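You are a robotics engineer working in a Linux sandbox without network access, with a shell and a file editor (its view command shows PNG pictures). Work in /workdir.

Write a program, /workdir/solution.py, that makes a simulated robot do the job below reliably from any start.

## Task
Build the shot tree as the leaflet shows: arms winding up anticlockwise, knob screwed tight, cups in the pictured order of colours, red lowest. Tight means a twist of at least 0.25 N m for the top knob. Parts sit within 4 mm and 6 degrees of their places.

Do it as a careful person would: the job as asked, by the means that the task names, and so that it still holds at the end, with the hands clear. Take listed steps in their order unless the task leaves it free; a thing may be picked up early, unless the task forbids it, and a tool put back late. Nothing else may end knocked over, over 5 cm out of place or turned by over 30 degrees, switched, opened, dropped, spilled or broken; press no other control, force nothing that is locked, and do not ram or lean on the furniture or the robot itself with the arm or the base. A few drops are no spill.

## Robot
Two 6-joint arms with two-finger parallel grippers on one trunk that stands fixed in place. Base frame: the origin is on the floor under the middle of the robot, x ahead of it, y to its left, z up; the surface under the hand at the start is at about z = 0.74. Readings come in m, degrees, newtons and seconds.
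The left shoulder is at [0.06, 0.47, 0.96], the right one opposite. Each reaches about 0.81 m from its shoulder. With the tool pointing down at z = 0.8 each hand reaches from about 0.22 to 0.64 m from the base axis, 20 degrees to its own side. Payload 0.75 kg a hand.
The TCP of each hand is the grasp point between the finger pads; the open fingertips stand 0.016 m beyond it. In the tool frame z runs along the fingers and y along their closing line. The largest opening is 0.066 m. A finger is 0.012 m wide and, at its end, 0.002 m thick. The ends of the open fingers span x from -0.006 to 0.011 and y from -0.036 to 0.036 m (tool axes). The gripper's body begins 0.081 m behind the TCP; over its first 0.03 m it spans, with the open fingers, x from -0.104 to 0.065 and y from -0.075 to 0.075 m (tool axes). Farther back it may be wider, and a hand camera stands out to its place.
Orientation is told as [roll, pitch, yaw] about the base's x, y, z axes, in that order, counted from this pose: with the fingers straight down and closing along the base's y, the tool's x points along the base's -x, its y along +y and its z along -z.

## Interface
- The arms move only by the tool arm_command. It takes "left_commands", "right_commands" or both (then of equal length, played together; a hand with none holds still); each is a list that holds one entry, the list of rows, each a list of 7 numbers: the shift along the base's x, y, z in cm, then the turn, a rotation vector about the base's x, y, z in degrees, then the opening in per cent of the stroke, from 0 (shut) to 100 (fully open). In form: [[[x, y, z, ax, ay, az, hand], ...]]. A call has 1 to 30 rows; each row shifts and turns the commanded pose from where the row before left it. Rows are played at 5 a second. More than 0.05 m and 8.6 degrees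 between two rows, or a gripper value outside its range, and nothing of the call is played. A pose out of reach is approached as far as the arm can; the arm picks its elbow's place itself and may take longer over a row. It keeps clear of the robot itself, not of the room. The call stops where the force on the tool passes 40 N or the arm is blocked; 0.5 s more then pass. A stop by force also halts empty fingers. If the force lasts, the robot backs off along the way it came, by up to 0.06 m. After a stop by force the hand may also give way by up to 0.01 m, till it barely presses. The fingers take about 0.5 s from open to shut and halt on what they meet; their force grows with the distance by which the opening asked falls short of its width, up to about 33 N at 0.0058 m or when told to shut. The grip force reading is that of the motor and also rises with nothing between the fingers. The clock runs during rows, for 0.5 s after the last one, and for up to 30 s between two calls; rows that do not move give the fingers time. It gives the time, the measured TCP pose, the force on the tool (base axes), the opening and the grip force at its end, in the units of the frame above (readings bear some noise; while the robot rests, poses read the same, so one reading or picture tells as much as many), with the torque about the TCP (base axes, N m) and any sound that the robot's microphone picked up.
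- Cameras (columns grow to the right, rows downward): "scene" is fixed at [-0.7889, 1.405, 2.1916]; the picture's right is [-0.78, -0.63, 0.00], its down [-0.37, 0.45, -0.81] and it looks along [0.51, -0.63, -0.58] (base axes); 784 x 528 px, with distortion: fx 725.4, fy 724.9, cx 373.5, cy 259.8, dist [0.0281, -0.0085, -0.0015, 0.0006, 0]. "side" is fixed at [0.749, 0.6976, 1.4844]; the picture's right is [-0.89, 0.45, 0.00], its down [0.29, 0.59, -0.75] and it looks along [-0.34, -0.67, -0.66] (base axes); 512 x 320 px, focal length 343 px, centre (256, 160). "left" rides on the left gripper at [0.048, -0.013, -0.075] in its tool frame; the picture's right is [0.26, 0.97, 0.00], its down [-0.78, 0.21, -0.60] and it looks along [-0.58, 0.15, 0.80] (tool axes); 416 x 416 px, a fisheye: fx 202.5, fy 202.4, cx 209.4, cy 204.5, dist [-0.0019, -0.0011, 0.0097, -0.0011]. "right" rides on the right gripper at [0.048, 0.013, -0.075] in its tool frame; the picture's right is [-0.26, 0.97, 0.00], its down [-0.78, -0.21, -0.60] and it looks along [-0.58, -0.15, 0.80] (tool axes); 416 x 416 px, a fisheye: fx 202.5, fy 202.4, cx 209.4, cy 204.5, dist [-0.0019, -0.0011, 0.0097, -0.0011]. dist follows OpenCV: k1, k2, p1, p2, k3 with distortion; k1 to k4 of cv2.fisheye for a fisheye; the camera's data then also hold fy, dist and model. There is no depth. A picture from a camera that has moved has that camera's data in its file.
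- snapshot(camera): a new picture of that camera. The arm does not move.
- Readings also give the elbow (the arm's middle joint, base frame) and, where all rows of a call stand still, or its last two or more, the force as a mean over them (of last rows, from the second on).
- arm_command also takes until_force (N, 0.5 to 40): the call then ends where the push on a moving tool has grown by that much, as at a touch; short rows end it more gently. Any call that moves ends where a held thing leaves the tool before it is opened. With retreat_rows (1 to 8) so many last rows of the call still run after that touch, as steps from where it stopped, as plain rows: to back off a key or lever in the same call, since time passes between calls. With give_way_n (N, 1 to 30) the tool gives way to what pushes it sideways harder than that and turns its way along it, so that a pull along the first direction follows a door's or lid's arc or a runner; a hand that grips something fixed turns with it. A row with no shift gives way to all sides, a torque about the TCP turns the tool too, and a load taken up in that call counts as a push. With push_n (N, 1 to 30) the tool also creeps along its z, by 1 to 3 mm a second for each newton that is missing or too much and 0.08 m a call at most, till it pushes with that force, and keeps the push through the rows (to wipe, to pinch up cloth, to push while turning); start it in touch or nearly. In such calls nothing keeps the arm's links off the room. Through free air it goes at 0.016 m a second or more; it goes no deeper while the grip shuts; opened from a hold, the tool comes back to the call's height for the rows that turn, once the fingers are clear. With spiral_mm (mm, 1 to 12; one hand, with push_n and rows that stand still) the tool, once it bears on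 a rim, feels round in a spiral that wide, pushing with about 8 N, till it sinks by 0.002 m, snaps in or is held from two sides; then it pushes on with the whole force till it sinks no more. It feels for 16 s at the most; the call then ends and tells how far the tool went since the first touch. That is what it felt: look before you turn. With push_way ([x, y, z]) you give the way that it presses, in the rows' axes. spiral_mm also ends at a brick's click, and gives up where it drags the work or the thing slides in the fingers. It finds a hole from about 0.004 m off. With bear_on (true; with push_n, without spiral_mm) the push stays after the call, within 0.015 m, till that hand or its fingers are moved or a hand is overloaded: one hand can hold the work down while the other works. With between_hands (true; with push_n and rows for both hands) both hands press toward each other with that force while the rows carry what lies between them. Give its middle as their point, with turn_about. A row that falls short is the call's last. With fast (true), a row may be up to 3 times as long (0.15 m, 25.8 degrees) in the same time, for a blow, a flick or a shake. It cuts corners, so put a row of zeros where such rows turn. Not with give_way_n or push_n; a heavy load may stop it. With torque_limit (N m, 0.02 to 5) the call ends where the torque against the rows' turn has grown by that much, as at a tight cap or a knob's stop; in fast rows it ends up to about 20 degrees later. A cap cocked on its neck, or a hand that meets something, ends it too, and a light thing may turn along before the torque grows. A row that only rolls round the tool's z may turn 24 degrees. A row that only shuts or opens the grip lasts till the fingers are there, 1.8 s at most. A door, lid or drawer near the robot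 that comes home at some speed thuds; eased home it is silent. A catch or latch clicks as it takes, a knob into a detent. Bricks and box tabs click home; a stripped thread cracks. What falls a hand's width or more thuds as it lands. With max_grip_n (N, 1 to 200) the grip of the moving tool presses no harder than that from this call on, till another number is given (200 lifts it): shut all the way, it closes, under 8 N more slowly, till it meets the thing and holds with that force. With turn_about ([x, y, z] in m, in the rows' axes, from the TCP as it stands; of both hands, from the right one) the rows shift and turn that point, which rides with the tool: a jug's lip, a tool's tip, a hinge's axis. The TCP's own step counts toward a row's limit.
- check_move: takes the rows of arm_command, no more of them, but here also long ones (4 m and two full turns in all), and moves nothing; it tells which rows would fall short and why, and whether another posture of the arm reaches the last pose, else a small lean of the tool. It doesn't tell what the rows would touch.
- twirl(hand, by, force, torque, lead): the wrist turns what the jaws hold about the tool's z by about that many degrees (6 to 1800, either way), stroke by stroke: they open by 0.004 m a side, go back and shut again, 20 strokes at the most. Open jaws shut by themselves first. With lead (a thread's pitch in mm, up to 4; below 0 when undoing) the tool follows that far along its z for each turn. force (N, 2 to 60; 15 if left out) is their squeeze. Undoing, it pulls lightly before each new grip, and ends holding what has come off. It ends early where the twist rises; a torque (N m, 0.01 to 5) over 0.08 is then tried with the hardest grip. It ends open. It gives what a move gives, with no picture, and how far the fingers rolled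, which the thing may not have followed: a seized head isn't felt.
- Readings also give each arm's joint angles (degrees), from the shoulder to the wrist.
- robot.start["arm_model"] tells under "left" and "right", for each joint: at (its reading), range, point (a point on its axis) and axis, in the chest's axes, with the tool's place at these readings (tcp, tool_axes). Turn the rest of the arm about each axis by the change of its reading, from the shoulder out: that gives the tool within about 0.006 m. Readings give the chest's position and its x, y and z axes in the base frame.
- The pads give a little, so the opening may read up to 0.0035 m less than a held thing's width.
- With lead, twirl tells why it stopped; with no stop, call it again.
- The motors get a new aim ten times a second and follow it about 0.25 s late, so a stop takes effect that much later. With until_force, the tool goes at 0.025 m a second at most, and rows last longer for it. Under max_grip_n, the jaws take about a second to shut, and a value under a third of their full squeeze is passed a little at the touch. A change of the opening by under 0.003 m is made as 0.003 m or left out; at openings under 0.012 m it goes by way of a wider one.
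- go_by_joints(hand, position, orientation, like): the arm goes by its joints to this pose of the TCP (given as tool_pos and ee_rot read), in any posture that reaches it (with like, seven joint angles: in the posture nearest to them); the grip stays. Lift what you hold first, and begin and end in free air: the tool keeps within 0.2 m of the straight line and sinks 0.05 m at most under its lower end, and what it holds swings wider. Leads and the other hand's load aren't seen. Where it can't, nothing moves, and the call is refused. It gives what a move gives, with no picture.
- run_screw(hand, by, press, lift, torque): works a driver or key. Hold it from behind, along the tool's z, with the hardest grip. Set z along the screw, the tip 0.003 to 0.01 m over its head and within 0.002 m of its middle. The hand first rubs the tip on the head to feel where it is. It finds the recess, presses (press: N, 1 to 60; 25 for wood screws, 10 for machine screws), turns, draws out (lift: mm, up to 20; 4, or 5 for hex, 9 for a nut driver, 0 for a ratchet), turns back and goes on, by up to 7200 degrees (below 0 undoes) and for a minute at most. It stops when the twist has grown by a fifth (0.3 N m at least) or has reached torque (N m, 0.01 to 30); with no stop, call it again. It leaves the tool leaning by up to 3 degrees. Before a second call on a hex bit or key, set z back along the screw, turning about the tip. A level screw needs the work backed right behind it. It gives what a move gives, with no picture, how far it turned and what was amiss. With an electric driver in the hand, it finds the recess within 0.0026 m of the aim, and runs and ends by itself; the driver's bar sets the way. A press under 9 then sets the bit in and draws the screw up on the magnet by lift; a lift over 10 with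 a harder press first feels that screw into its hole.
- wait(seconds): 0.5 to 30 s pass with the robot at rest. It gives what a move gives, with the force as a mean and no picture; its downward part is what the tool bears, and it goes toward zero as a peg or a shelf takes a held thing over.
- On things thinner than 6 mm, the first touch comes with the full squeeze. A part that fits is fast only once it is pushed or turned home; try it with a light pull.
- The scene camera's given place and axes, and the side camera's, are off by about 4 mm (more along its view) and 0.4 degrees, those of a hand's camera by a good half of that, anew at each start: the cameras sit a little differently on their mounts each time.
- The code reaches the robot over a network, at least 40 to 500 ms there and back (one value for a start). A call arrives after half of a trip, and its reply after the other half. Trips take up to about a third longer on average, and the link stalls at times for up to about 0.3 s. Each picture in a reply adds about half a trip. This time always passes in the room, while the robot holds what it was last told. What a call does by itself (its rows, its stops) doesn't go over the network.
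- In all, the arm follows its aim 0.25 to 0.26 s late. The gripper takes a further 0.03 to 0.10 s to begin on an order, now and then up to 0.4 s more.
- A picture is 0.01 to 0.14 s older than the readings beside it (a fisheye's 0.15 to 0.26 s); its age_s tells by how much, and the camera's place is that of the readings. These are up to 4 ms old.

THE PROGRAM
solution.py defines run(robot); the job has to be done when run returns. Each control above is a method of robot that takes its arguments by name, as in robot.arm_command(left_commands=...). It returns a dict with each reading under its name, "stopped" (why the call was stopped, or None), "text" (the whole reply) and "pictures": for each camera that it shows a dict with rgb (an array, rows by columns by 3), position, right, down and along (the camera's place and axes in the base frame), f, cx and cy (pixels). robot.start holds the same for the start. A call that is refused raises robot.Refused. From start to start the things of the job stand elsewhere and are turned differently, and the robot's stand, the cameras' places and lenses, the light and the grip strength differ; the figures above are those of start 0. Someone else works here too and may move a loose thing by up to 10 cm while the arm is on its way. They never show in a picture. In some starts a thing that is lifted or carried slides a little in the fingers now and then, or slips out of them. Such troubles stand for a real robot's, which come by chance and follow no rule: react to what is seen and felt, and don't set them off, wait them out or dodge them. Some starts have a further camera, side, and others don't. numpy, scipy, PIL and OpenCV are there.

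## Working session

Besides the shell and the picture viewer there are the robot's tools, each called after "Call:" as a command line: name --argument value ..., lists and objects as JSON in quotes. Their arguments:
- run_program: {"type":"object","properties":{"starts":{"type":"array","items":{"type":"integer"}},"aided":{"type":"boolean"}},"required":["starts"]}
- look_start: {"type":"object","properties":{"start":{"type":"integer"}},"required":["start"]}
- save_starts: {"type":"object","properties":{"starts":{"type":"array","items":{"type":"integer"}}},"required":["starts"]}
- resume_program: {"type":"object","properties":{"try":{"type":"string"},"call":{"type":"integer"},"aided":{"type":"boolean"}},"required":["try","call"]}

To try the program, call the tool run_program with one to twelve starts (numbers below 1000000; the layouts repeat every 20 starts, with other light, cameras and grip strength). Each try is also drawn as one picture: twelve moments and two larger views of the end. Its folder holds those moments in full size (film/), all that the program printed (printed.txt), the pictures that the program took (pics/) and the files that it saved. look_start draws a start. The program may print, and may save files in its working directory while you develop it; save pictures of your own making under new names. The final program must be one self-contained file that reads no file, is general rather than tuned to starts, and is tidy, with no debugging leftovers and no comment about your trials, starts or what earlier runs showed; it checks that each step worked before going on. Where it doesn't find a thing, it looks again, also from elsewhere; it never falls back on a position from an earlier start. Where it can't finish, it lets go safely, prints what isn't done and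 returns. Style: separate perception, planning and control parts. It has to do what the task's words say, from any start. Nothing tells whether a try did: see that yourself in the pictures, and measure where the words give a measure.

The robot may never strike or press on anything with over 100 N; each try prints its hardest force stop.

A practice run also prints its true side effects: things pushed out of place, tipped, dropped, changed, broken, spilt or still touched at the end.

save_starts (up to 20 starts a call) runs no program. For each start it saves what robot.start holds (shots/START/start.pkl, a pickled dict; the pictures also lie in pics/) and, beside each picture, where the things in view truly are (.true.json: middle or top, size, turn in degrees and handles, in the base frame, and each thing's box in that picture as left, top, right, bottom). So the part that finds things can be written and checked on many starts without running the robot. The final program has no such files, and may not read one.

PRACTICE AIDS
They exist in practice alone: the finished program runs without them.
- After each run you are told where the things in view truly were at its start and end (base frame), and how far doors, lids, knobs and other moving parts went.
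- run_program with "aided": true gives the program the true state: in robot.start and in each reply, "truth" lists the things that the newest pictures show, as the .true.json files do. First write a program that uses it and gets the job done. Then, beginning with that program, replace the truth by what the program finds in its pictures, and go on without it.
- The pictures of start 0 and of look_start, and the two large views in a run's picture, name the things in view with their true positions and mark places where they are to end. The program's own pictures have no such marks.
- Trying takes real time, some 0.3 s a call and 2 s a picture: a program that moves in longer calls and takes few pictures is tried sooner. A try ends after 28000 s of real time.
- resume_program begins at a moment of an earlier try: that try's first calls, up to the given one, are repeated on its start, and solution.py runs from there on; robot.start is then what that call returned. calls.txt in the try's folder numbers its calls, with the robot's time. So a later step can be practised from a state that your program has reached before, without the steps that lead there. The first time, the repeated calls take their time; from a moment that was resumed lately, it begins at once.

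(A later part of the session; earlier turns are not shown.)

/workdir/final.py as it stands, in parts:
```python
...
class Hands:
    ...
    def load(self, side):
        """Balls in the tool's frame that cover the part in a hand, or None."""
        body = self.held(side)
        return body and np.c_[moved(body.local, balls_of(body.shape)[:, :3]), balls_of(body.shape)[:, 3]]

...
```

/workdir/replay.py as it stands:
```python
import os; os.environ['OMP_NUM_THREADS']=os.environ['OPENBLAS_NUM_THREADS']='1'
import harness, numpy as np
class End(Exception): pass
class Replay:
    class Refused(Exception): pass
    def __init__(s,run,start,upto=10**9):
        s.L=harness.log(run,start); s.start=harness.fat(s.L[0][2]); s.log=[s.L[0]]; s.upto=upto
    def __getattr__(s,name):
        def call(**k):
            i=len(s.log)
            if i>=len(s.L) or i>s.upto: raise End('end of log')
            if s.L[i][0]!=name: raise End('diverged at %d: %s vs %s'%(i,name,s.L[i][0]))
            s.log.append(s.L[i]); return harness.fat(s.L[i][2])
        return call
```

```bash
cd /workdir && cat > z1.py <<'E'
import cv2,glob,numpy as np
tiles=[]
for s in range(1410,1420):
    fs=sorted(glob.glob(f'runs/050_start{s}/film/*'))
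    im=cv2.imread(fs[-1])
    hsv=cv2.cvtColor(im,cv2.COLOR_BGR2HSV)
    m=(hsv[...,1]>150)&(hsv[...,2]>90)
    ys,xs=np.nonzero(m); cx,cy=int(np.median(xs)),int(np.median(ys))+10
    t=cv2.getRectSubPix(im,(190,190),(cx,cy)); t=cv2.resize(t,(380,380),interpolation=cv2.INTER_CUBIC)
    cv2.putText(t,str(s),(5,20),0,0.7,(0,255,255),2); tiles.append(t)
cv2.imwrite('ends_050.png',np.vstack([np.hstack(tiles[:5]),np.hstack(tiles[5:])]))
E
python3 z1.py; python3 - <<'E'
import json,glob
for f in sorted(glob.glob('/workdir/shots/11/**/*.true.json',recursive=True))[:1]:
    d=json.load(open(f)); print(f); 
    print({(t.get('name') if isinstance(t,dict) else t) for t in (d if isinstance(d,list) else d.get('things',d))})
E
grep -h "tree \|tree$" runs/04*_start1211/out.txt | head -5
```

```text
/workdir/shots/11/pics/000_left.true.json
{'orange shot cup', 'tree arm', 'pink shot cup', 'blue shot cup', 'yellow shot cup', 'teal shot cup', 'red shot cup', 'purple shot cup', 'green shot cup'}
c43 tree [ 520.8  -113.83] 134.7001
c43 tree [ 520.62 -113.66] 134.7499
The shot tree is built.
c43 tree [ 520.26 -113.52] 134.6633
The shot tree is built.
```

View /workdir/ends_050.png

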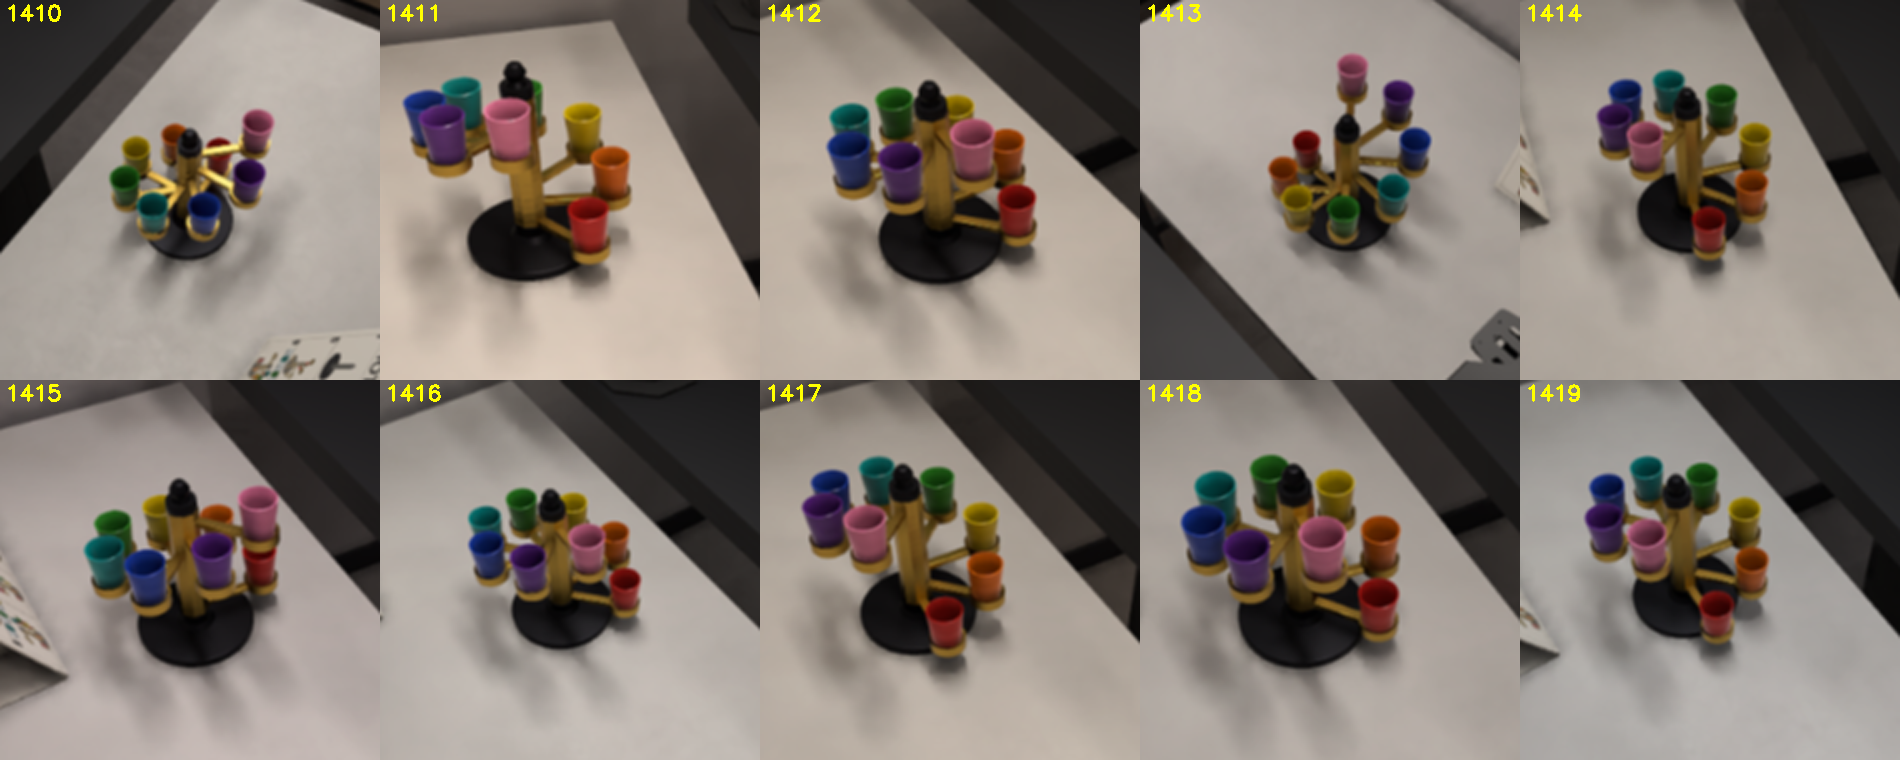

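Call:
run_program --starts '[1400,1401,1402,1403,1404,1405,1406,1407,1408,1409]'

```text
start 1400: the program ran to its end; ended at 1362 s after 768 calls; force stops 0; side effects: none; picture: runs/051_start1400/film.png
truly, at the start (base frame, m): tree arm middle [0.305, 0.145, 0.75], turned 78.0 degrees; red shot cup middle [0.278, -0.439, 0.768], turned -15.0 degrees; tree arm middle [0.301, -0.27, 0.75], turned -52.0 degrees; orange shot cup middle [0.51, 0.302, 0.768], turned 92.0 degrees; tree arm middle [0.416, 0.19, 0.75], turned -120.0 degrees; yellow shot cup middle [0.608, -0.3, 0.768], turned 170.0 degrees; tree arm middle [0.409, -0.277, 0.75], turned -97.0 degrees; green shot cup middle [0.347, 0.368, 0.768], turned -111.0 degrees; tree arm middle [0.621, 0.022, 0.75], turned -72.0 degrees; teal shot cup middle [0.375, -0.423, 0.768], turned 168.0 degrees; tree arm middle [0.528, -0.207, 0.75], turned 90.0 degrees; blue shot cup middle [0.651, 0.315, 0.768], turned 21.0 degrees; tree arm middle [0.586, 0.186, 0.75], turned 117.0 degrees; purple shot cup middle [0.466, -0.402, 0.768], turned 168.0 degrees; tree arm middle [0.603, -0.14, 0.75], turned 86.0 degrees; pink shot cup middle [0.437, 0.42, 0.768], turned 134.0 degrees
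truly, at the end (base frame, m): tree arm middle [0.517, -0.011, 0.91], turned -2.0 degrees; red shot cup middle [0.468, 0.087, 0.806], turned -116.0 degrees; tree arm middle [0.429, -0.046, 0.847], turned -136.0 degrees; orange shot cup middle [0.396, 0.059, 0.827], turned -45.0 degrees; tree arm middle [0.466, 0.041, 0.784], turned 89.0 degrees; yellow shot cup middle [0.368, -0.008, 0.848], turned 170.0 degrees; tree arm middle [0.414, -0.009, 0.826], turned 179.0 degrees; green shot cup middle [0.396, -0.078, 0.869], turned 158.0 degrees; tree arm middle [0.465, -0.061, 0.868], turned -91.0 degrees; teal shot cup middle [0.465, -0.108, 0.89], turned 93.0 degrees; tree arm middle [0.429, 0.027, 0.805], turned 134.0 degrees; blue shot cup middle [0.534, -0.082, 0.911], turned 94.0 degrees; tree arm middle [0.503, 0.026, 0.931], turned 44.0 degrees; purple shot cup middle [0.564, -0.011, 0.932], turned 166.0 degrees; tree arm middle [0.501, -0.047, 0.889], turned -47.0 degrees; pink shot cup middle [0.536, 0.057, 0.953], turned 43.0 degrees
The shot tree is built.

start 1401: the program ran to its end; ended at 1506 s after 751 calls; force stops 0; side effects: none; picture: runs/051_start1401/film.png
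truly, at the start (base frame, m): tree arm middle [0.439, 0.368, 0.75], turned 107.0 degrees; red shot cup middle [0.437, -0.507, 0.768], turned -125.0 degrees; tree arm middle [0.415, -0.279, 0.75], turned 10.0 degrees; orange shot cup middle [0.632, 0.076, 0.768], turned -79.0 degrees; tree arm middle [0.48, 0.16, 0.75], turned -78.0 degrees; yellow shot cup middle [0.611, -0.382, 0.768], turned -159.0 degrees; tree arm middle [0.45, -0.169, 0.75], turned 162.0 degrees; green shot cup middle [0.372, 0.216, 0.768], turned -75.0 degrees; tree arm middle [0.633, -0.045, 0.75], turned -84.0 degrees; teal shot cup middle [0.347, -0.383, 0.768], turned -156.0 degrees; tree arm middle [0.537, -0.405, 0.75], turned -85.0 degrees; blue shot cup middle [0.322, 0.413, 0.768], turned -159.0 degrees; tree arm middle [0.3, 0.001, 0.75], turned -129.0 degrees; purple shot cup middle [0.293, -0.265, 0.768], turned -11.0 degrees; tree arm middle [0.608, -0.209, 0.75], turned -45.0 degrees; pink shot cup middle [0.631, 0.267, 0.768], turned -102.0 degrees
truly, at the end (base frame, m): tree arm middle [0.517, -0.011, 0.868], turned -1.0 degrees; red shot cup middle [0.368, -0.008, 0.806], turned 114.0 degrees; tree arm middle [0.467, 0.041, 0.91], turned 88.0 degrees; orange shot cup middle [0.396, -0.078, 0.827], turned -49.0 degrees; tree arm middle [0.465, -0.061, 0.826], turned -91.0 degrees; yellow shot cup middle [0.465, -0.108, 0.848], turned -144.0 degrees; tree arm middle [0.503, 0.026, 0.889], turned 43.0 degrees; green shot cup middle [0.534, -0.079, 0.869], turned 119.0 degrees; tree arm middle [0.43, 0.027, 0.931], turned 133.0 degrees; teal shot cup middle [0.565, -0.011, 0.89], turned -157.0 degrees; tree arm middle [0.501, -0.047, 0.847], turned -46.0 degrees; blue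 shot cup middle [0.536, 0.058, 0.911], turned 94.0 degrees; tree arm middle [0.414, -0.009, 0.784], turned 179.0 degrees; purple shot cup middle [0.469, 0.088, 0.932], turned -74.0 degrees; tree arm middle [0.429, -0.046, 0.805], turned -136.0 degrees; pink shot cup middle [0.397, 0.061, 0.953], turned 137.0 degrees
Setback: the arm is not where it was
The shot tree is built.

start 1402: the program ran to its end; ended at 1535 s after 798 calls; force stops 0; side effects: none; picture: runs/051_start1402/film.png
truly, at the start (base frame, m): tree arm middle [0.324, 0.214, 0.75], turned 90.0 degrees; red shot cup middle [0.546, -0.305, 0.768], turned -178.0 degrees; tree arm middle [0.284, -0.173, 0.75], turned -92.0 degrees; orange shot cup middle [0.378, 0.448, 0.768], turned -2.0 degrees; tree arm middle [0.404, 0.248, 0.75], turned 86.0 degrees; yellow shot cup middle [0.477, -0.422, 0.768], turned 109.0 degrees; tree arm middle [0.424, -0.211, 0.75], turned -56.0 degrees; green shot cup middle [0.33, 0.379, 0.768], turned -73.0 degrees; tree arm middle [0.502, 0.181, 0.75], turned 91.0 degrees; teal shot cup middle [0.634, -0.236, 0.768], turned -47.0 degrees; tree arm middle [0.639, 0.039, 0.75], turned -164.0 degrees; blue shot cup middle [0.495, 0.456, 0.768], turned -133.0 degrees; tree arm middle [0.749, 0.325, 0.75], turned -23.0 degrees; purple shot cup middle [0.373, -0.448, 0.768], turned 105.0 degrees; tree arm middle [0.674, 0.178, 0.75], turned 29.0 degrees; pink shot cup middle [0.576, 0.288, 0.768], turned -122.0 degrees
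truly, at the end (base frame, m): tree arm middle [0.428, -0.046, 0.847], turned -136.0 degrees; red shot cup middle [0.467, 0.088, 0.806], turned 109.0 degrees; tree arm middle [0.414, -0.01, 0.826], turned 179.0 degrees; orange shot cup middle [0.398, 0.06, 0.827], turned 178.0 degrees; tree arm middle [0.517, -0.012, 0.91], turned -2.0 degrees; yellow shot cup middle [0.367, -0.009, 0.848], turned 36.0 degrees; tree arm middle [0.429, 0.026, 0.805], turned 134.0 degrees; green shot cup middle [0.395, -0.079, 0.869], turned -167.0 degrees; tree arm middle [0.466, 0.041, 0.784], turned 89.0 degrees; teal shot cup middle [0.464, -0.108, 0.89], turned -47.0 degrees; tree arm middle [0.503, 0.025, 0.931], turned 42.0 degrees; blue shot cup middle [0.533, -0.081, 0.911], turned -152.0 degrees; tree arm middle [0.465, -0.062, 0.868], turned -91.0 degrees; purple shot cup middle [0.564, -0.014, 0.932], turned 117.0 degrees; tree arm middle [0.501, -0.048, 0.889], turned -47.0 degrees; pink shot cup middle [0.538, 0.056, 0.953], turned 177.0 degrees
The shot tree is built.

start 1403: the program ran to its end; ended at 1592 s after 769 calls; force stops 0; side effects: none; picture: runs/051_start1403/film.png
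truly, at the start (base frame, m): tree arm middle [0.531, 0.466, 0.75], turned -10.0 degrees; red shot cup middle [0.326, -0.337, 0.768], turned 44.0 degrees; tree arm middle [0.301, -0.169, 0.75], turned 100.0 degrees; orange shot cup middle [0.353, 0.327, 0.768], turned -166.0 degrees; tree arm middle [0.497, 0.187, 0.75], turned 180.0 degrees; yellow shot cup middle [0.64, -0.305, 0.768], turned 135.0 degrees; tree arm middle [0.392, -0.221, 0.75], turned -90.0 degrees; green shot cup middle [0.514, 0.273, 0.768], turned -33.0 degrees; tree arm middle [0.624, 0.049, 0.75], turned 98.0 degrees; teal shot cup middle [0.562, -0.33, 0.768], turned 158.0 degrees; tree arm middle [0.502, -0.203, 0.75], turned -79.0 degrees; blue shot cup middle [0.715, 0.393, 0.768], turned 38.0 degrees; tree arm middle [0.68, 0.196, 0.75], turned 35.0 degrees; purple shot cup middle [0.459, -0.498, 0.768], turned -66.0 degrees; tree arm middle [0.607, -0.173, 0.75], turned 99.0 degrees; pink shot cup middle [0.311, 0.435, 0.768], turned -18.0 degrees
truly, at the end (base frame, m): tree arm middle [0.429, 0.027, 0.805], turned 134.0 degrees; red shot cup middle [0.468, 0.088, 0.806], turned -46.0 degrees; tree arm middle [0.413, -0.009, 0.826], turned 179.0 degrees; orange shot cup middle [0.397, 0.059, 0.827], turned 29.0 degrees; tree arm middle [0.516, -0.012, 0.91], turned -3.0 degrees; yellow shot cup middle [0.368, -0.008, 0.848], turned 134.0 degrees; tree arm middle [0.466, 0.041, 0.784], turned 88.0 degrees; green shot cup middle [0.394, -0.079, 0.869], turned -108.0 degrees; tree arm middle [0.503, 0.024, 0.931], turned 42.0 degrees; teal shot cup middle [0.463, -0.109, 0.89], turned 157.0 degrees; tree arm middle [0.428, -0.046, 0.847], turned -136.0 degrees; blue shot cup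 middle [0.532, -0.081, 0.911], turned 67.0 degrees; tree arm middle [0.5, -0.048, 0.889], turned -47.0 degrees; purple shot cup middle [0.563, -0.014, 0.932], turned 141.0 degrees; tree arm middle [0.464, -0.062, 0.868], turned -91.0 degrees; pink shot cup middle [0.537, 0.055, 0.953], turned -141.0 degrees
Setback: the arm is not where it was
Setback: the arm is not where it was
The shot tree is built.

start 1404: the program ran to its end; ended at 1397 s after 748 calls; force stops 0; side effects: none; picture: runs/051_start1404/film.png
truly, at the start (base frame, m): tree arm middle [0.278, 0.239, 0.75], turned -96.0 degrees; red shot cup middle [0.297, -0.514, 0.768], turned -164.0 degrees; tree arm middle [0.265, -0.369, 0.75], turned -92.0 degrees; orange shot cup middle [0.595, 0.28, 0.768], turned 106.0 degrees; tree arm middle [0.265, -0.032, 0.75], turned 125.0 degrees; yellow shot cup middle [0.596, -0.437, 0.768], turned 35.0 degrees; tree arm middle [0.335, -0.242, 0.75], turned -88.0 degrees; green shot cup middle [0.377, 0.272, 0.768], turned 137.0 degrees; tree arm middle [0.382, 0.122, 0.75], turned -106.0 degrees; teal shot cup middle [0.557, -0.326, 0.768], turned -97.0 degrees; tree arm middle [0.453, -0.35, 0.75], turned -123.0 degrees; blue shot cup middle [0.677, 0.13, 0.768], turned -40.0 degrees; tree arm middle [0.498, 0.118, 0.75], turned -97.0 degrees; purple shot cup middle [0.572, -0.525, 0.768], turned 39.0 degrees; tree arm middle [0.404, -0.539, 0.75], turned -96.0 degrees; pink shot cup middle [0.346, 0.379, 0.768], turned 132.0 degrees
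truly, at the end (base frame, m): tree arm middle [0.468, -0.053, 0.931], turned 27.0 degrees; red shot cup middle [0.451, 0.018, 0.806], turned -45.0 degrees; tree arm middle [0.373, -0.063, 0.826], turned 165.0 degrees; orange shot cup middle [0.376, 0.008, 0.827], turned -32.0 degrees; tree arm middle [0.447, -0.122, 0.889], turned -62.0 degrees; yellow shot cup middle [0.328, -0.052, 0.848], turned -87.0 degrees; tree arm middle [0.398, -0.032, 0.805], turned 118.0 degrees; green shot cup middle [0.337, -0.125, 0.869], turned 44.0 degrees; tree arm middle [0.437, -0.027, 0.784], turned 74.0 degrees; teal shot cup middle [0.396, -0.171, 0.89], turned -158.0 degrees; tree arm middle [0.472, -0.092, 0.91], turned -17.0 degrees; blue shot cup middle [0.47, -0.163, 0.911], turned -104.0 degrees; tree arm middle [0.408, -0.126, 0.868], turned -106.0 degrees; purple shot cup middle [0.516, -0.107, 0.932], turned 21.0 degrees; tree arm middle [0.378, -0.102, 0.847], turned -151.0 degrees; pink shot cup middle [0.51, -0.032, 0.953], turned 53.0 degrees
The shot tree is built.

start 1405: the program ran to its end; ended at 1472 s after 841 calls; force stops 0; side effects: none; picture: runs/051_start1405/film.png
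truly, at the start (base frame, m): tree arm middle [0.307, -0.034, 0.75], turned -117.0 degrees; red shot cup middle [0.313, -0.499, 0.768], turned 66.0 degrees; tree arm middle [0.465, -0.276, 0.75], turned -68.0 degrees; orange shot cup middle [0.289, 0.235, 0.768], turned -87.0 degrees; tree arm middle [0.516, 0.229, 0.75], turned -7.0 degrees; yellow shot cup middle [0.507, -0.422, 0.768], turned -35.0 degrees; tree arm middle [0.356, -0.301, 0.75], turned -79.0 degrees; green shot cup middle [0.531, 0.118, 0.768], turned -58.0 degrees; tree arm middle [0.664, 0.17, 0.75], turned -103.0 degrees; teal shot cup middle [0.498, -0.516, 0.768], turned -97.0 degrees; tree arm middle [0.623, -0.003, 0.75], turned 82.0 degrees; blue shot cup middle [0.474, 0.306, 0.768], turned 16.0 degrees; tree arm middle [0.541, 0.439, 0.75], turned -164.0 degrees; purple shot cup middle [0.396, -0.505, 0.768], turned -132.0 degrees; tree arm middle [0.568, -0.279, 0.75], turned -91.0 degrees; pink shot cup middle [0.299, 0.092, 0.768], turned 165.0 degrees
truly, at the end (base frame, m): tree arm middle [0.501, -0.097, 0.847], turned -46.0 degrees; red shot cup middle [0.368, -0.06, 0.806], turned 156.0 degrees; tree arm middle [0.414, -0.061, 0.784], turned -179.0 degrees; orange shot cup middle [0.396, -0.128, 0.827], turned 151.0 degrees; tree arm middle [0.517, -0.061, 0.868], turned -1.0 degrees; yellow shot cup middle [0.464, -0.157, 0.848], turned -82.0 degrees; tree arm middle [0.464, -0.112, 0.826], turned -91.0 degrees; green shot cup middle [0.534, -0.13, 0.869], turned 44.0 degrees; tree arm middle [0.466, -0.009, 0.91], turned 88.0 degrees; teal shot cup middle [0.564, -0.063, 0.89], turned 141.0 degrees; tree arm middle [0.43, -0.023, 0.931], turned 133.0 degrees; blue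 shot cup middle [0.537, 0.008, 0.911], turned -61.0 degrees; tree arm middle [0.502, -0.024, 0.889], turned 44.0 degrees; purple shot cup middle [0.469, 0.039, 0.932], turned 77.0 degrees; tree arm middle [0.428, -0.096, 0.805], turned -136.0 degrees; pink shot cup middle [0.397, 0.011, 0.953], turned 160.0 degrees
The shot tree is built.

start 1406: the program ran to its end; ended at 547 s after 277 calls; force stops 0; side effects: none; picture: runs/051_start1406/film.png
truly, at the start (base frame, m): tree arm middle [0.365, 0.28, 0.75], turned -179.0 degrees; red shot cup middle [0.617, -0.356, 0.768], turned 123.0 degrees; tree arm middle [0.312, -0.252, 0.75], turned -67.0 degrees; orange shot cup middle [0.392, 0.383, 0.768], turned -112.0 degrees; tree arm middle [0.297, 0.035, 0.75], turned -132.0 degrees; yellow shot cup middle [0.491, -0.407, 0.768], turned 173.0 degrees; tree arm middle [0.414, -0.261, 0.75], turned 96.0 degrees; green shot cup middle [0.318, 0.388, 0.768], turned 67.0 degrees; tree arm middle [0.499, 0.168, 0.75], turned 78.0 degrees; teal shot cup middle [0.508, -0.215, 0.768], turned 9.0 degrees; tree arm middle [0.529, -0.285, 0.75], turned 0.0 degrees; blue shot cup middle [0.32, 0.169, 0.768], turned -136.0 degrees; tree arm middle [0.61, 0.14, 0.75], turned 76.0 degrees; purple shot cup middle [0.331, -0.383, 0.768], turned 116.0 degrees; tree arm middle [0.643, -0.106, 0.75], turned -111.0 degrees; pink shot cup middle [0.523, 0.373, 0.768], turned -130.0 degrees
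truly, at the end (base frame, m): tree arm middle [0.466, -0.061, 0.826], turned -89.0 degrees; red shot cup middle [0.617, -0.356, 0.768], turned 123.0 degrees; tree arm middle [0.517, -0.01, 0.868], turned 0.0 degrees; orange shot cup middle [0.392, 0.383, 0.768], turned -112.0 degrees; tree arm middle [0.501, 0.027, 0.889], turned 45.0 degrees; yellow shot cup middle [0.491, -0.407, 0.768], turned 173.0 degrees; tree arm middle [0.429, -0.047, 0.805], turned -134.0 degrees; green shot cup middle [0.318, 0.388, 0.768], turned 67.0 degrees; tree arm middle [0.414, -0.01, 0.784], turned -180.0 degrees; teal shot cup middle [0.508, -0.215, 0.768], turned 9.0 degrees; tree arm middle [0.502, -0.046, 0.847], turned -44.0 degrees; blue shot cup middle [0.32, 0.169, 0.768], turned -136.0 degrees; tree arm middle [0.659, 0.049, 0.761], turned 41.0 degrees; purple shot cup middle [0.331, -0.383, 0.768], turned 116.0 degrees; tree arm middle [0.465, 0.042, 0.91], turned 90.0 degrees; pink shot cup middle [0.523, 0.373, 0.768], turned -130.0 degrees
Setback: the arm slipped out of the left hand
Setback: the arm slipped out of the right hand
Setback: no way to take the arm to its place
Setback: no way to take the arm to its place
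Setback: no way to take the arm to its place
Setback: no way to take the arm to its place
Setback: no way to take the arm to its place
Setback: no way to take the arm to its place
Setback: no way to take the arm to its place
Setback: no way to take the arm to its place
Not done: arm 8 on the post, knob on the stud, knob tight, red cup in its dish, orange cup in its dish, yellow cup in its dish, green cup in its dish, teal cup in its dish, blue cup in its dish, purple cup in its dish, pink cup in its dish

start 1407: the program ran to its end; ended at 1636 s after 720 calls; force stops 0; side effects: none; picture: runs/051_start1407/film.png
truly, at the start (base frame, m): tree arm middle [0.334, 0.055, 0.75], turned -87.0 degrees; red shot cup middle [0.474, -0.42, 0.768], turned -105.0 degrees; tree arm middle [0.315, -0.308, 0.75], turned -104.0 degrees; orange shot cup middle [0.638, 0.216, 0.768], turned -128.0 degrees; tree arm middle [0.507, 0.338, 0.75], turned 85.0 degrees; yellow shot cup middle [0.541, -0.515, 0.768], turned 73.0 degrees; tree arm middle [0.403, -0.301, 0.75], turned 89.0 degrees; green shot cup middle [0.683, 0.326, 0.768], turned -113.0 degrees; tree arm middle [0.481, 0.166, 0.75], turned 102.0 degrees; teal shot cup middle [0.306, -0.449, 0.768], turned -9.0 degrees; tree arm middle [0.676, -0.105, 0.75], turned 4.0 degrees; blue shot cup middle [0.642, 0.133, 0.768], turned 124.0 degrees; tree arm middle [0.546, 0.025, 0.75], turned 169.0 degrees; purple shot cup middle [0.387, -0.52, 0.768], turned -5.0 degrees; tree arm middle [0.51, -0.294, 0.75], turned -112.0 degrees; pink shot cup middle [0.383, 0.363, 0.768], turned -16.0 degrees
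truly, at the end (base frame, m): tree arm middle [0.428, -0.146, 0.826], turned -136.0 degrees; red shot cup middle [0.396, -0.04, 0.806], turned 153.0 degrees; tree arm middle [0.465, -0.161, 0.847], turned -91.0 degrees; orange shot cup middle [0.367, -0.11, 0.827], turned 155.0 degrees; tree arm middle [0.517, -0.111, 0.889], turned -1.0 degrees; yellow shot cup middle [0.396, -0.179, 0.848], turned 13.0 degrees; tree arm middle [0.414, -0.11, 0.805], turned 179.0 degrees; green shot cup middle [0.465, -0.206, 0.869], turned -94.0 degrees; tree arm middle [0.503, -0.074, 0.91], turned 43.0 degrees; teal shot cup middle [0.535, -0.18, 0.89], turned -39.0 degrees; tree arm middle [0.501, -0.147, 0.868], turned -46.0 degrees; blue shot cup middle [0.563, -0.112, 0.911], turned -104.0 degrees; tree arm middle [0.467, -0.059, 0.931], turned 88.0 degrees; purple shot cup middle [0.537, -0.044, 0.932], turned 160.0 degrees; tree arm middle [0.429, -0.073, 0.784], turned 134.0 degrees; pink shot cup middle [0.47, -0.011, 0.953], turned -96.0 degrees
The shot tree is built.

start 1408: the program ran to its end; ended at 1344 s after 704 calls; force stops 0; side effects: none; picture: runs/051_start1408/film.png
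truly, at the start (base frame, m): tree arm middle [0.495, 0.404, 0.75], turned 98.0 degrees; red shot cup middle [0.561, -0.229, 0.768], turned 177.0 degrees; tree arm middle [0.332, -0.419, 0.75], turned 3.0 degrees; orange shot cup middle [0.328, 0.339, 0.768], turned -80.0 degrees; tree arm middle [0.636, 0.416, 0.75], turned 103.0 degrees; yellow shot cup middle [0.327, -0.282, 0.768], turned 56.0 degrees; tree arm middle [0.512, -0.129, 0.75], turned 1.0 degrees; green shot cup middle [0.409, 0.264, 0.768], turned 58.0 degrees; tree arm middle [0.485, 0.192, 0.75], turned 87.0 degrees; teal shot cup middle [0.639, -0.299, 0.768], turned -25.0 degrees; tree arm middle [0.452, -0.213, 0.75], turned -22.0 degrees; blue shot cup middle [0.613, 0.242, 0.768], turned -132.0 degrees; tree arm middle [0.623, 0.101, 0.75], turned -65.0 degrees; purple shot cup middle [0.502, -0.372, 0.768], turned -4.0 degrees; tree arm middle [0.64, -0.18, 0.75], turned 78.0 degrees; pink shot cup middle [0.383, 0.125, 0.768], turned 174.0 degrees
truly, at the end (base frame, m): tree arm middle [0.414, -0.011, 0.826], turned 180.0 degrees; red shot cup middle [0.466, 0.089, 0.806], turned -167.0 degrees; tree arm middle [0.465, -0.062, 0.868], turned -91.0 degrees; orange shot cup middle [0.396, 0.059, 0.827], turned 115.0 degrees; tree arm middle [0.501, -0.048, 0.889], turned -46.0 degrees; yellow shot cup middle [0.367, -0.01, 0.848], turned -66.0 degrees; tree arm middle [0.517, -0.012, 0.91], turned -2.0 degrees; green shot cup middle [0.397, -0.081, 0.869], turned -20.0 degrees; tree arm middle [0.465, 0.041, 0.784], turned 90.0 degrees; teal shot cup middle [0.466, -0.109, 0.89], turned -26.0 degrees; tree arm middle [0.429, 0.026, 0.805], turned 135.0 degrees; blue shot cup middle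 [0.534, -0.082, 0.911], turned -101.0 degrees; tree arm middle [0.429, -0.047, 0.847], turned -135.0 degrees; purple shot cup middle [0.565, -0.013, 0.932], turned -2.0 degrees; tree arm middle [0.503, 0.025, 0.931], turned 43.0 degrees; pink shot cup middle [0.538, 0.056, 0.953], turned -143.0 degrees
Setback: the arm is not where it was
The shot tree is built.

start 1409: the program ran to its end; ended at 1549 s after 735 calls; force stops 0; side effects: none; picture: runs/051_start1409/film.png
truly, at the start (base frame, m): tree arm middle [0.26, -0.119, 0.75], turned -114.0 degrees; red shot cup middle [0.392, -0.548, 0.768], turned -44.0 degrees; tree arm middle [0.272, -0.334, 0.75], turned -96.0 degrees; orange shot cup middle [0.501, 0.292, 0.768], turned -30.0 degrees; tree arm middle [0.316, 0.112, 0.75], turned 145.0 degrees; yellow shot cup middle [0.604, -0.429, 0.768], turned 47.0 degrees; tree arm middle [0.356, -0.231, 0.75], turned -93.0 degrees; green shot cup middle [0.311, 0.246, 0.768], turned -142.0 degrees; tree arm middle [0.428, 0.382, 0.75], turned -168.0 degrees; teal shot cup middle [0.499, -0.419, 0.768], turned -177.0 degrees; tree arm middle [0.547, -0.211, 0.75], turned 103.0 degrees; blue shot cup middle [0.555, 0.182, 0.768], turned 88.0 degrees; tree arm middle [0.662, 0.109, 0.75], turned -106.0 degrees; purple shot cup middle [0.43, -0.198, 0.768], turned -81.0 degrees; tree arm middle [0.612, -0.036, 0.75], turned -169.0 degrees; pink shot cup middle [0.296, 0.385, 0.768], turned -91.0 degrees
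truly, at the end (base frame, m): tree arm middle [0.379, -0.023, 0.805], turned 135.0 degrees; red shot cup middle [0.418, 0.039, 0.806], turned 105.0 degrees; tree arm middle [0.379, -0.096, 0.847], turned -135.0 degrees; orange shot cup middle [0.346, 0.01, 0.827], turned -165.0 degrees; tree arm middle [0.467, -0.061, 0.91], turned -1.0 degrees; yellow shot cup middle [0.318, -0.059, 0.848], turned -44.0 degrees; tree arm middle [0.416, -0.009, 0.784], turned 89.0 degrees; green shot cup middle [0.346, -0.129, 0.869], turned 158.0 degrees; tree arm middle [0.451, -0.097, 0.889], turned -46.0 degrees; teal shot cup middle [0.416, -0.158, 0.89], turned 123.0 degrees; tree arm middle [0.364, -0.06, 0.826], turned 180.0 degrees; blue shot cup middle [0.483, -0.13, 0.911], turned 162.0 degrees; tree arm middle [0.452, -0.024, 0.931], turned 44.0 degrees; purple shot cup middle [0.515, -0.062, 0.932], turned -154.0 degrees; tree arm middle [0.415, -0.111, 0.868], turned -91.0 degrees; pink shot cup middle [0.485, 0.009, 0.953], turned 132.0 degrees
The shot tree is built.
```

View /workdir/runs/051_start1406/film.png

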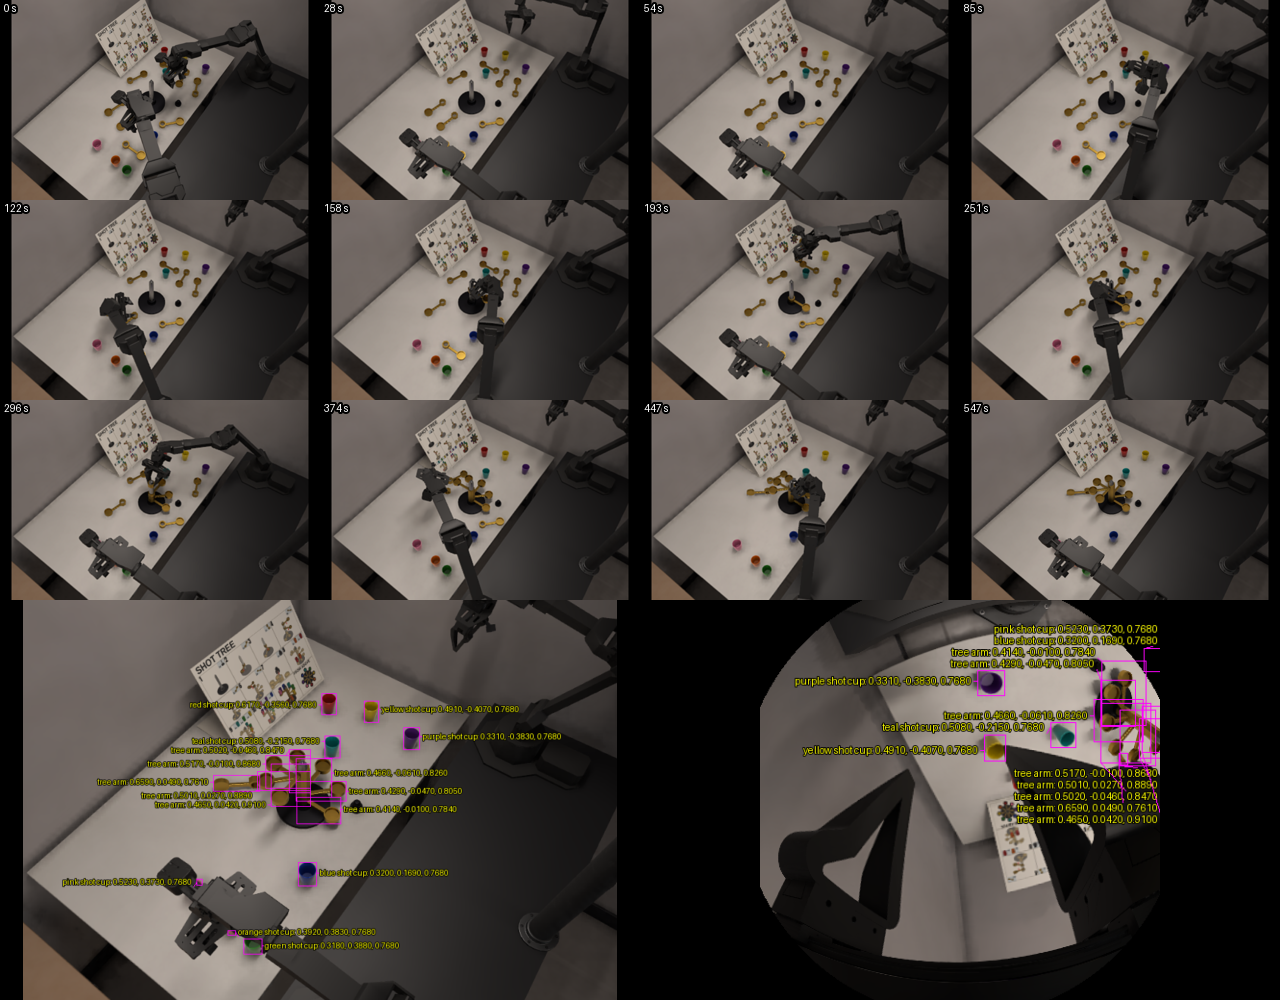

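```bash
cd /workdir; cat dev_main.py; cat devlog.py | head -80; cat harness.py; cat m7.py rs.py; ls runs/051_start1406/pics | tail -12; tail -30 runs/051_start1406/calls.txt
```

```text
import os; os.environ['OMP_NUM_THREADS']=os.environ['OPENBLAS_NUM_THREADS']='1'
import sys; sys.path.insert(0,'/workdir')
import harness, devlog, cv2
cv2.setNumThreads(1)
P=harness.load()
def job(robot):
    P.trace=lambda kind,*a:kind=='job' and devlog.attach(P,a[0],robot)
    P.run(robot)
def run(robot): harness.main(robot,job)
import numpy as np,pickle,cv2,os
def attach(P,job,rec=None,draw=True):
    D=P.DEG; fits=[]; W=job.world; os.makedirs('ov',exist_ok=True)
    def n(): return len(rec.log)-1 if rec else 0
    def trace(kind,*a):
        if kind=='force': a[0].force=a[1]
        elif kind=='fit':
            v,b,e,share,f=a; T=P.invert(v.camera)@W.pose(b)@P.from_twist(f.twist); fits.append((b,share,f,v.project(P.moved(T,e.points)),v))
        elif kind=='look':
            v=a[0]; F=[f for f in fits if f[4] is v]; fits.clear()
            print('   look c%d'%n(),' '.join('%s%s:%.2f/%.2f/%d'%(b.name[:3],'*' if b.holder in P.SIDES else '',s,f.quality,f.surprise) for b,s,f,_,_ in F if b.holder in P.SIDES or b.shape is P.TREE or f.quality<0.6 or f.surprise>15),'n',len(F),*['LOST '+b.name for b in W.bodies if b.lost])
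            if draw:
                im=cv2.resize(np.clip(v.tone[:,:,::-1]*185,0,255).astype(np.uint8),None,fx=2,fy=2,interpolation=cv2.INTER_CUBIC)
                for b,s,f,px,_ in F:
                    for p in px: cv2.circle(im,(int(round(p[0]*2+.5)),int(round(p[1]*2+.5))),1,(0,255,0) if b.seen else (0,0,255),-1)
                cv2.imwrite('ov/%04d.jpg'%n(),im,[1,88])
        elif kind=='travel': print('   travel c%d'%n(),a[0][0],a[1]/D)
        elif kind=='path':
            T=W.tool(a[0]); L=job.hands.limbs[a[0]]; print('   path c%d'%n(),a[0][0],'at',T[:3,3]*1000,'err',(T[:3,3]-a[1][:3,3])*1000,P.to_twist(P.pose(T[:3,:3]@a[1][:3,:3].T))[3:]/D,'F',L.force,'T',L.torque,'w %.1f'%(L.width*1000))
        elif kind=='align': print('   align',a[0]/[1e-3,1e-3,D])
        elif kind=='again': print('   again c%d'%n(),a[0].name,*['| %.2f q %.2f c(%d %d %d) tilt %d up(%.1f %.1f) yaw %d%s'%(sc,q,*(P.moved(T,a[0].shape.centre[None])[0]*1000),P.tilt_of(T)/D,*T[2,:2],P.yaw_of(T)/D,' on' if on else '') for sc,q,T,on in a[1]])
        elif kind=='found': a[1]<0.45 and print('weak',a[0],a[1])
        elif kind=='yaw': print('yaw',((a[0]-a[0].min())[::2]*1000).round().astype(int))
        elif kind=='step':
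            o=[]
            for x in a:
                if getattr(x,'dtype',None)==P.Grasp: T=x['tool']; x='tilt %d %s az %d%s cost %.1f'%(round(np.arccos(-T[2,2])/D),'top' if T[2,0]>0 else 'below',round(np.arctan2(T[1,2],T[0,2])/D),' dish' if T[0,3]>0.05 else '',x['cost'])
                o.append(round(float(x),4) if isinstance(x,float) else x)
            print('c%d'%n(),*o)
        else: print('  ',kind,*a)
    P.trace=trace
import pickle,sys,glob,time,traceback,types,cv2,numpy as np
np.set_printoptions(precision=2,suppress=True,linewidth=200)
def load(parts='*',root='/workdir/src'):
    m=types.ModuleType('prog'); sys.modules['prog']=m; m.trace=lambda *a:None
    for f in sorted(glob.glob(root+'/'+parts+'_*.py')): exec(compile(open(f).read(),f,'exec'),m.__dict__)
    return m
def slim(r):
    r=dict(r); r.pop('arm_model',None)
    r['pictures']={c:dict(p,rgb=cv2.imencode('.png',p['rgb'])[1]) for c,p in (r.get('pictures') or {}).items()}
    return r
def fat(r):
    r=dict(r); r['pictures']={c:dict(p,rgb=cv2.imdecode(p['rgb'],1)) for c,p in r['pictures'].items()}
    return r
class Recorder:
    def __init__(s,robot):
        s.robot=robot; s.start=robot.start; s.Refused=robot.Refused; s.log=[]; s.file=open('log.pkl','wb'); s.keep('start',{},robot.start)
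    def keep(s,name,k,r): s.log.append(0); pickle.dump((name,k,slim(r)),s.file); s.file.flush(); s.time=r.get('time_s',getattr(s,'__dict__').get('time'))
    def __getattr__(s,name):
        def call(**k):
            r=getattr(s.robot,name)(**k); s.keep(name,k,r); return r
        return call
def main(robot,f):
    rec=Recorder(robot); out=sys.stdout; sys.stdout=open('out.txt','w',buffering=1); t=time.time(); c=time.process_time()
    try: f(rec)
    except Exception: traceback.print_exc(file=sys.stdout); print(traceback.format_exc()[-600:],file=out)
    finally:
        sys.stdout.close(); sys.stdout=out; print(''.join(l for l in open('out.txt') if l.startswith(('Setback','Stopping','Not done','The shot','While')))[-900:],end='')
        print('calls',len(rec.log),'real',round(time.time()-t),'cpu',round(time.process_time()-c))
def log(run,start=None):
    f=open(glob.glob('/workdir/runs/%03d_start%s'%(run,'*' if start is None else start))[0]+'/log.pkl','rb'); L=[]
    while f.peek(1): L.append(pickle.load(f))
    return L[0] if isinstance(L[0],list) else L
"state of a failed try at a call, pickled"
import replay,harness,sys,pickle,numpy as np
run,start,upto=map(int,sys.argv[1:4])
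P=harness.load(root='/workdir/old/src_%03d'%run); R=replay.Replay(run,start,upto); j=P.Job(R); P.print=lambda *a:None
try: j.build()
except replay.End as e: print(e,len(R.log))
W=j.world; ix=W.bodies.index
S=dict(mounts=W.mounts,cal=W.calibration,posture=W.posture,doubt=W.doubt,extent=j.planner.extent.__dict__,active=j.hands.active,
 bodies=[(b.shape.name,b.colour,b.holder if b.holder is None or b.holder in P.SIDES else ix(b.holder),b.local,b.hanging,b.lost) for b in W.bodies],stack=[ix(b) for b in j.stack],tight=j.tight,
 limbs={s:(l.command,l.opening) for s,l in j.hands.limbs.items()})
pickle.dump(S,open('states/at_%d_%d.pkl'%(start,upto),'wb')); print([b.name for b in W.bodies if b.lost],len(j.stack))
import pickle,numpy as np
def restore(P,j,name):
    S=pickle.load(open('/workdir/states/%s.pkl'%name,'rb')); W=j.world; W.bodies.clear()
    W.mounts,W.calibration,W.posture,W.doubt=S['mounts'],S['cal'],S['posture'],S['doubt']; j.planner.extent.__dict__.update(S['extent']); j.hands.active=S['active']
    for n,c,*_ in S['bodies']: W.add(getattr(P,n.upper()),c)
    for b,(n,c,h,l,hang,lost) in zip(W.bodies,S['bodies']): b.holder=W.bodies[h] if isinstance(h,int) else h; b.local=l; b.hanging=hang; b.lost=lost
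    j.tree,j.knob=W.bodies[0],W.bodies[-1]; j.arms=[b for b in W.bodies if b.shape is P.ARM]; j.cups=sorted((b for b in W.bodies if b.shape is P.CUP),key=lambda b:P.COLOUR_ORDER.index(b.colour))
    j.stack=[W.bodies[i] for i in S['stack']]; j.tight=S['tight']; j.survey=lambda:None
    return S
if __name__=='__main__':
    import fake; P=fake.P; D=P.DEG
    for name in ('at_1211_52','at_1217_250'):
        R,j=fake.make(0); restore(P,j,name); W=j.world
        for b in W.loose():
            if j.planner.access(b).side is None:
                m=j.planner.tug(b); print(name,b.name,b.centre(),m.cost,m.side)
                if m.side: T=m.grasp['tool']; print(P.moved(T,P.PINCH[None])*1000,'tilt',180-P.tilt_of(T)/D,'az',np.arctan2(T[1,2],T[0,2])/D,T[2,0],(m.pose-b.local)[:2,3],W.readings(m.side,b.local@T)/D)
301_right.json
301_right.png
303_right.json
303_right.png
306_right.json
306_right.png
308_right.json
308_right.png
310_right.json
310_right.png
312_right.json
312_right.png
248 489.9 s arm_command
249 490.0 s snapshot
250 496.4 s arm_command
251 496.5 s snapshot
252 504.8 s arm_command
253 504.9 s snapshot
254 507.1 s arm_command
255 507.2 s snapshot
256 508.6 s arm_command
257 510.6 s arm_command
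258 510.7 s snapshot
259 516.6 s arm_command
260 517.0 s snapshot
261 519.2 s arm_command
262 519.3 s snapshot
263 520.7 s arm_command
264 520.8 s snapshot
265 522.2 s arm_command
266 522.4 s snapshot
267 523.8 s arm_command
268 523.9 s snapshot
269 527.1 s arm_command
270 527.3 s snapshot
271 529.1 s arm_command
272 529.2 s snapshot
273 531.2 s arm_command
274 531.5 s snapshot
275 532.9 s arm_command
276 535.5 s arm_command
277 546.9 s arm_command
```

```bash
cd /workdir && cp dev_main.py solution.py && cp -r src old/src_052 && cat replay.py
```

```text
import os; os.environ['OMP_NUM_THREADS']=os.environ['OPENBLAS_NUM_THREADS']='1'
import harness, numpy as np
class End(Exception): pass
class Replay:
    class Refused(Exception): pass
    def __init__(s,run,start,upto=10**9):
        s.L=harness.log(run,start); s.start=harness.fat(s.L[0][2]); s.log=[s.L[0]]; s.upto=upto
    def __getattr__(s,name):
        def call(**k):
            i=len(s.log)
            if i>=len(s.L) or i>s.upto: raise End('end of log')
            if s.L[i][0]!=name: raise End('diverged at %d: %s vs %s'%(i,name,s.L[i][0]))
            s.log.append(s.L[i]); return harness.fat(s.L[i][2])
        return call
```

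Call:
run_program --starts '[1406,1404]'

```text
start 1406: the program ran to its end; ended at 1413 s after 748 calls; force stops 0; side effects: none; picture: runs/052_start1406/film.png
truly, at the start (base frame, m): tree arm middle [0.365, 0.28, 0.75], turned -179.0 degrees; red shot cup middle [0.617, -0.356, 0.768], turned 123.0 degrees; tree arm middle [0.312, -0.252, 0.75], turned -67.0 degrees; orange shot cup middle [0.392, 0.383, 0.768], turned -112.0 degrees; tree arm middle [0.297, 0.035, 0.75], turned -132.0 degrees; yellow shot cup middle [0.491, -0.407, 0.768], turned 173.0 degrees; tree arm middle [0.414, -0.261, 0.75], turned 96.0 degrees; green shot cup middle [0.318, 0.388, 0.768], turned 67.0 degrees; tree arm middle [0.499, 0.168, 0.75], turned 78.0 degrees; teal shot cup middle [0.508, -0.215, 0.768], turned 9.0 degrees; tree arm middle [0.529, -0.285, 0.75], turned 0.0 degrees; blue shot cup middle [0.32, 0.169, 0.768], turned -136.0 degrees; tree arm middle [0.61, 0.14, 0.75], turned 76.0 degrees; purple shot cup middle [0.331, -0.383, 0.768], turned 116.0 degrees; tree arm middle [0.643, -0.106, 0.75], turned -111.0 degrees; pink shot cup middle [0.523, 0.373, 0.768], turned -130.0 degrees
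truly, at the end (base frame, m): tree arm middle [0.465, -0.061, 0.826], turned -91.0 degrees; red shot cup middle [0.369, -0.009, 0.806], turned 78.0 degrees; tree arm middle [0.429, -0.046, 0.805], turned -135.0 degrees; orange shot cup middle [0.397, -0.08, 0.827], turned 116.0 degrees; tree arm middle [0.467, 0.042, 0.91], turned 88.0 degrees; yellow shot cup middle [0.465, -0.107, 0.848], turned 126.0 degrees; tree arm middle [0.517, -0.011, 0.868], turned -1.0 degrees; green shot cup middle [0.533, -0.081, 0.869], turned -145.0 degrees; tree arm middle [0.414, -0.01, 0.784], turned 180.0 degrees; teal shot cup middle [0.564, -0.011, 0.89], turned 9.0 degrees; tree arm middle [0.501, -0.047, 0.847], turned -46.0 degrees; blue shot cup middle [0.537, 0.057, 0.911], turned 161.0 degrees; tree arm middle [0.503, 0.025, 0.889], turned 43.0 degrees; purple shot cup middle [0.47, 0.088, 0.932], turned 53.0 degrees; tree arm middle [0.43, 0.028, 0.931], turned 132.0 degrees; pink shot cup middle [0.399, 0.062, 0.953], turned 79.0 degrees
Setback: the arm is not where it was
The shot tree is built.
calls 749 real 1582 cpu 56

start 1404: the program ran to its end; ended at 1385 s after 746 calls; force stops 0; side effects: none; picture: runs/052_start1404/film.png
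truly, at the start (base frame, m): tree arm middle [0.278, 0.239, 0.75], turned -96.0 degrees; red shot cup middle [0.297, -0.514, 0.768], turned -164.0 degrees; tree arm middle [0.265, -0.369, 0.75], turned -92.0 degrees; orange shot cup middle [0.595, 0.28, 0.768], turned 106.0 degrees; tree arm middle [0.265, -0.032, 0.75], turned 125.0 degrees; yellow shot cup middle [0.596, -0.437, 0.768], turned 35.0 degrees; tree arm middle [0.335, -0.242, 0.75], turned -88.0 degrees; green shot cup middle [0.377, 0.272, 0.768], turned 137.0 degrees; tree arm middle [0.382, 0.122, 0.75], turned -106.0 degrees; teal shot cup middle [0.557, -0.326, 0.768], turned -97.0 degrees; tree arm middle [0.453, -0.35, 0.75], turned -123.0 degrees; blue shot cup middle [0.677, 0.13, 0.768], turned -40.0 degrees; tree arm middle [0.498, 0.118, 0.75], turned -97.0 degrees; purple shot cup middle [0.572, -0.525, 0.768], turned 39.0 degrees; tree arm middle [0.404, -0.539, 0.75], turned -96.0 degrees; pink shot cup middle [0.346, 0.379, 0.768], turned 132.0 degrees
truly, at the end (base frame, m): tree arm middle [0.453, -0.025, 0.931], turned 42.0 degrees; red shot cup middle [0.416, 0.038, 0.806], turned 121.0 degrees; tree arm middle [0.364, -0.06, 0.826], turned 179.0 degrees; orange shot cup middle [0.345, 0.01, 0.827], turned -15.0 degrees; tree arm middle [0.45, -0.098, 0.889], turned -47.0 degrees; yellow shot cup middle [0.318, -0.06, 0.848], turned -72.0 degrees; tree arm middle [0.379, -0.024, 0.805], turned 135.0 degrees; green shot cup middle [0.345, -0.129, 0.869], turned 61.0 degrees; tree arm middle [0.416, -0.009, 0.784], turned 89.0 degrees; teal shot cup middle [0.414, -0.158, 0.89], turned -143.0 degrees; tree arm middle [0.467, -0.062, 0.91], turned -2.0 degrees; blue shot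 cup middle [0.482, -0.131, 0.911], turned -57.0 degrees; tree arm middle [0.414, -0.112, 0.868], turned -91.0 degrees; purple shot cup middle [0.513, -0.064, 0.932], turned 36.0 degrees; tree arm middle [0.378, -0.096, 0.847], turned -136.0 degrees; pink shot cup middle [0.487, 0.005, 0.953], turned 24.0 degrees
The shot tree is built.
calls 747 real 1547 cpu 52
```

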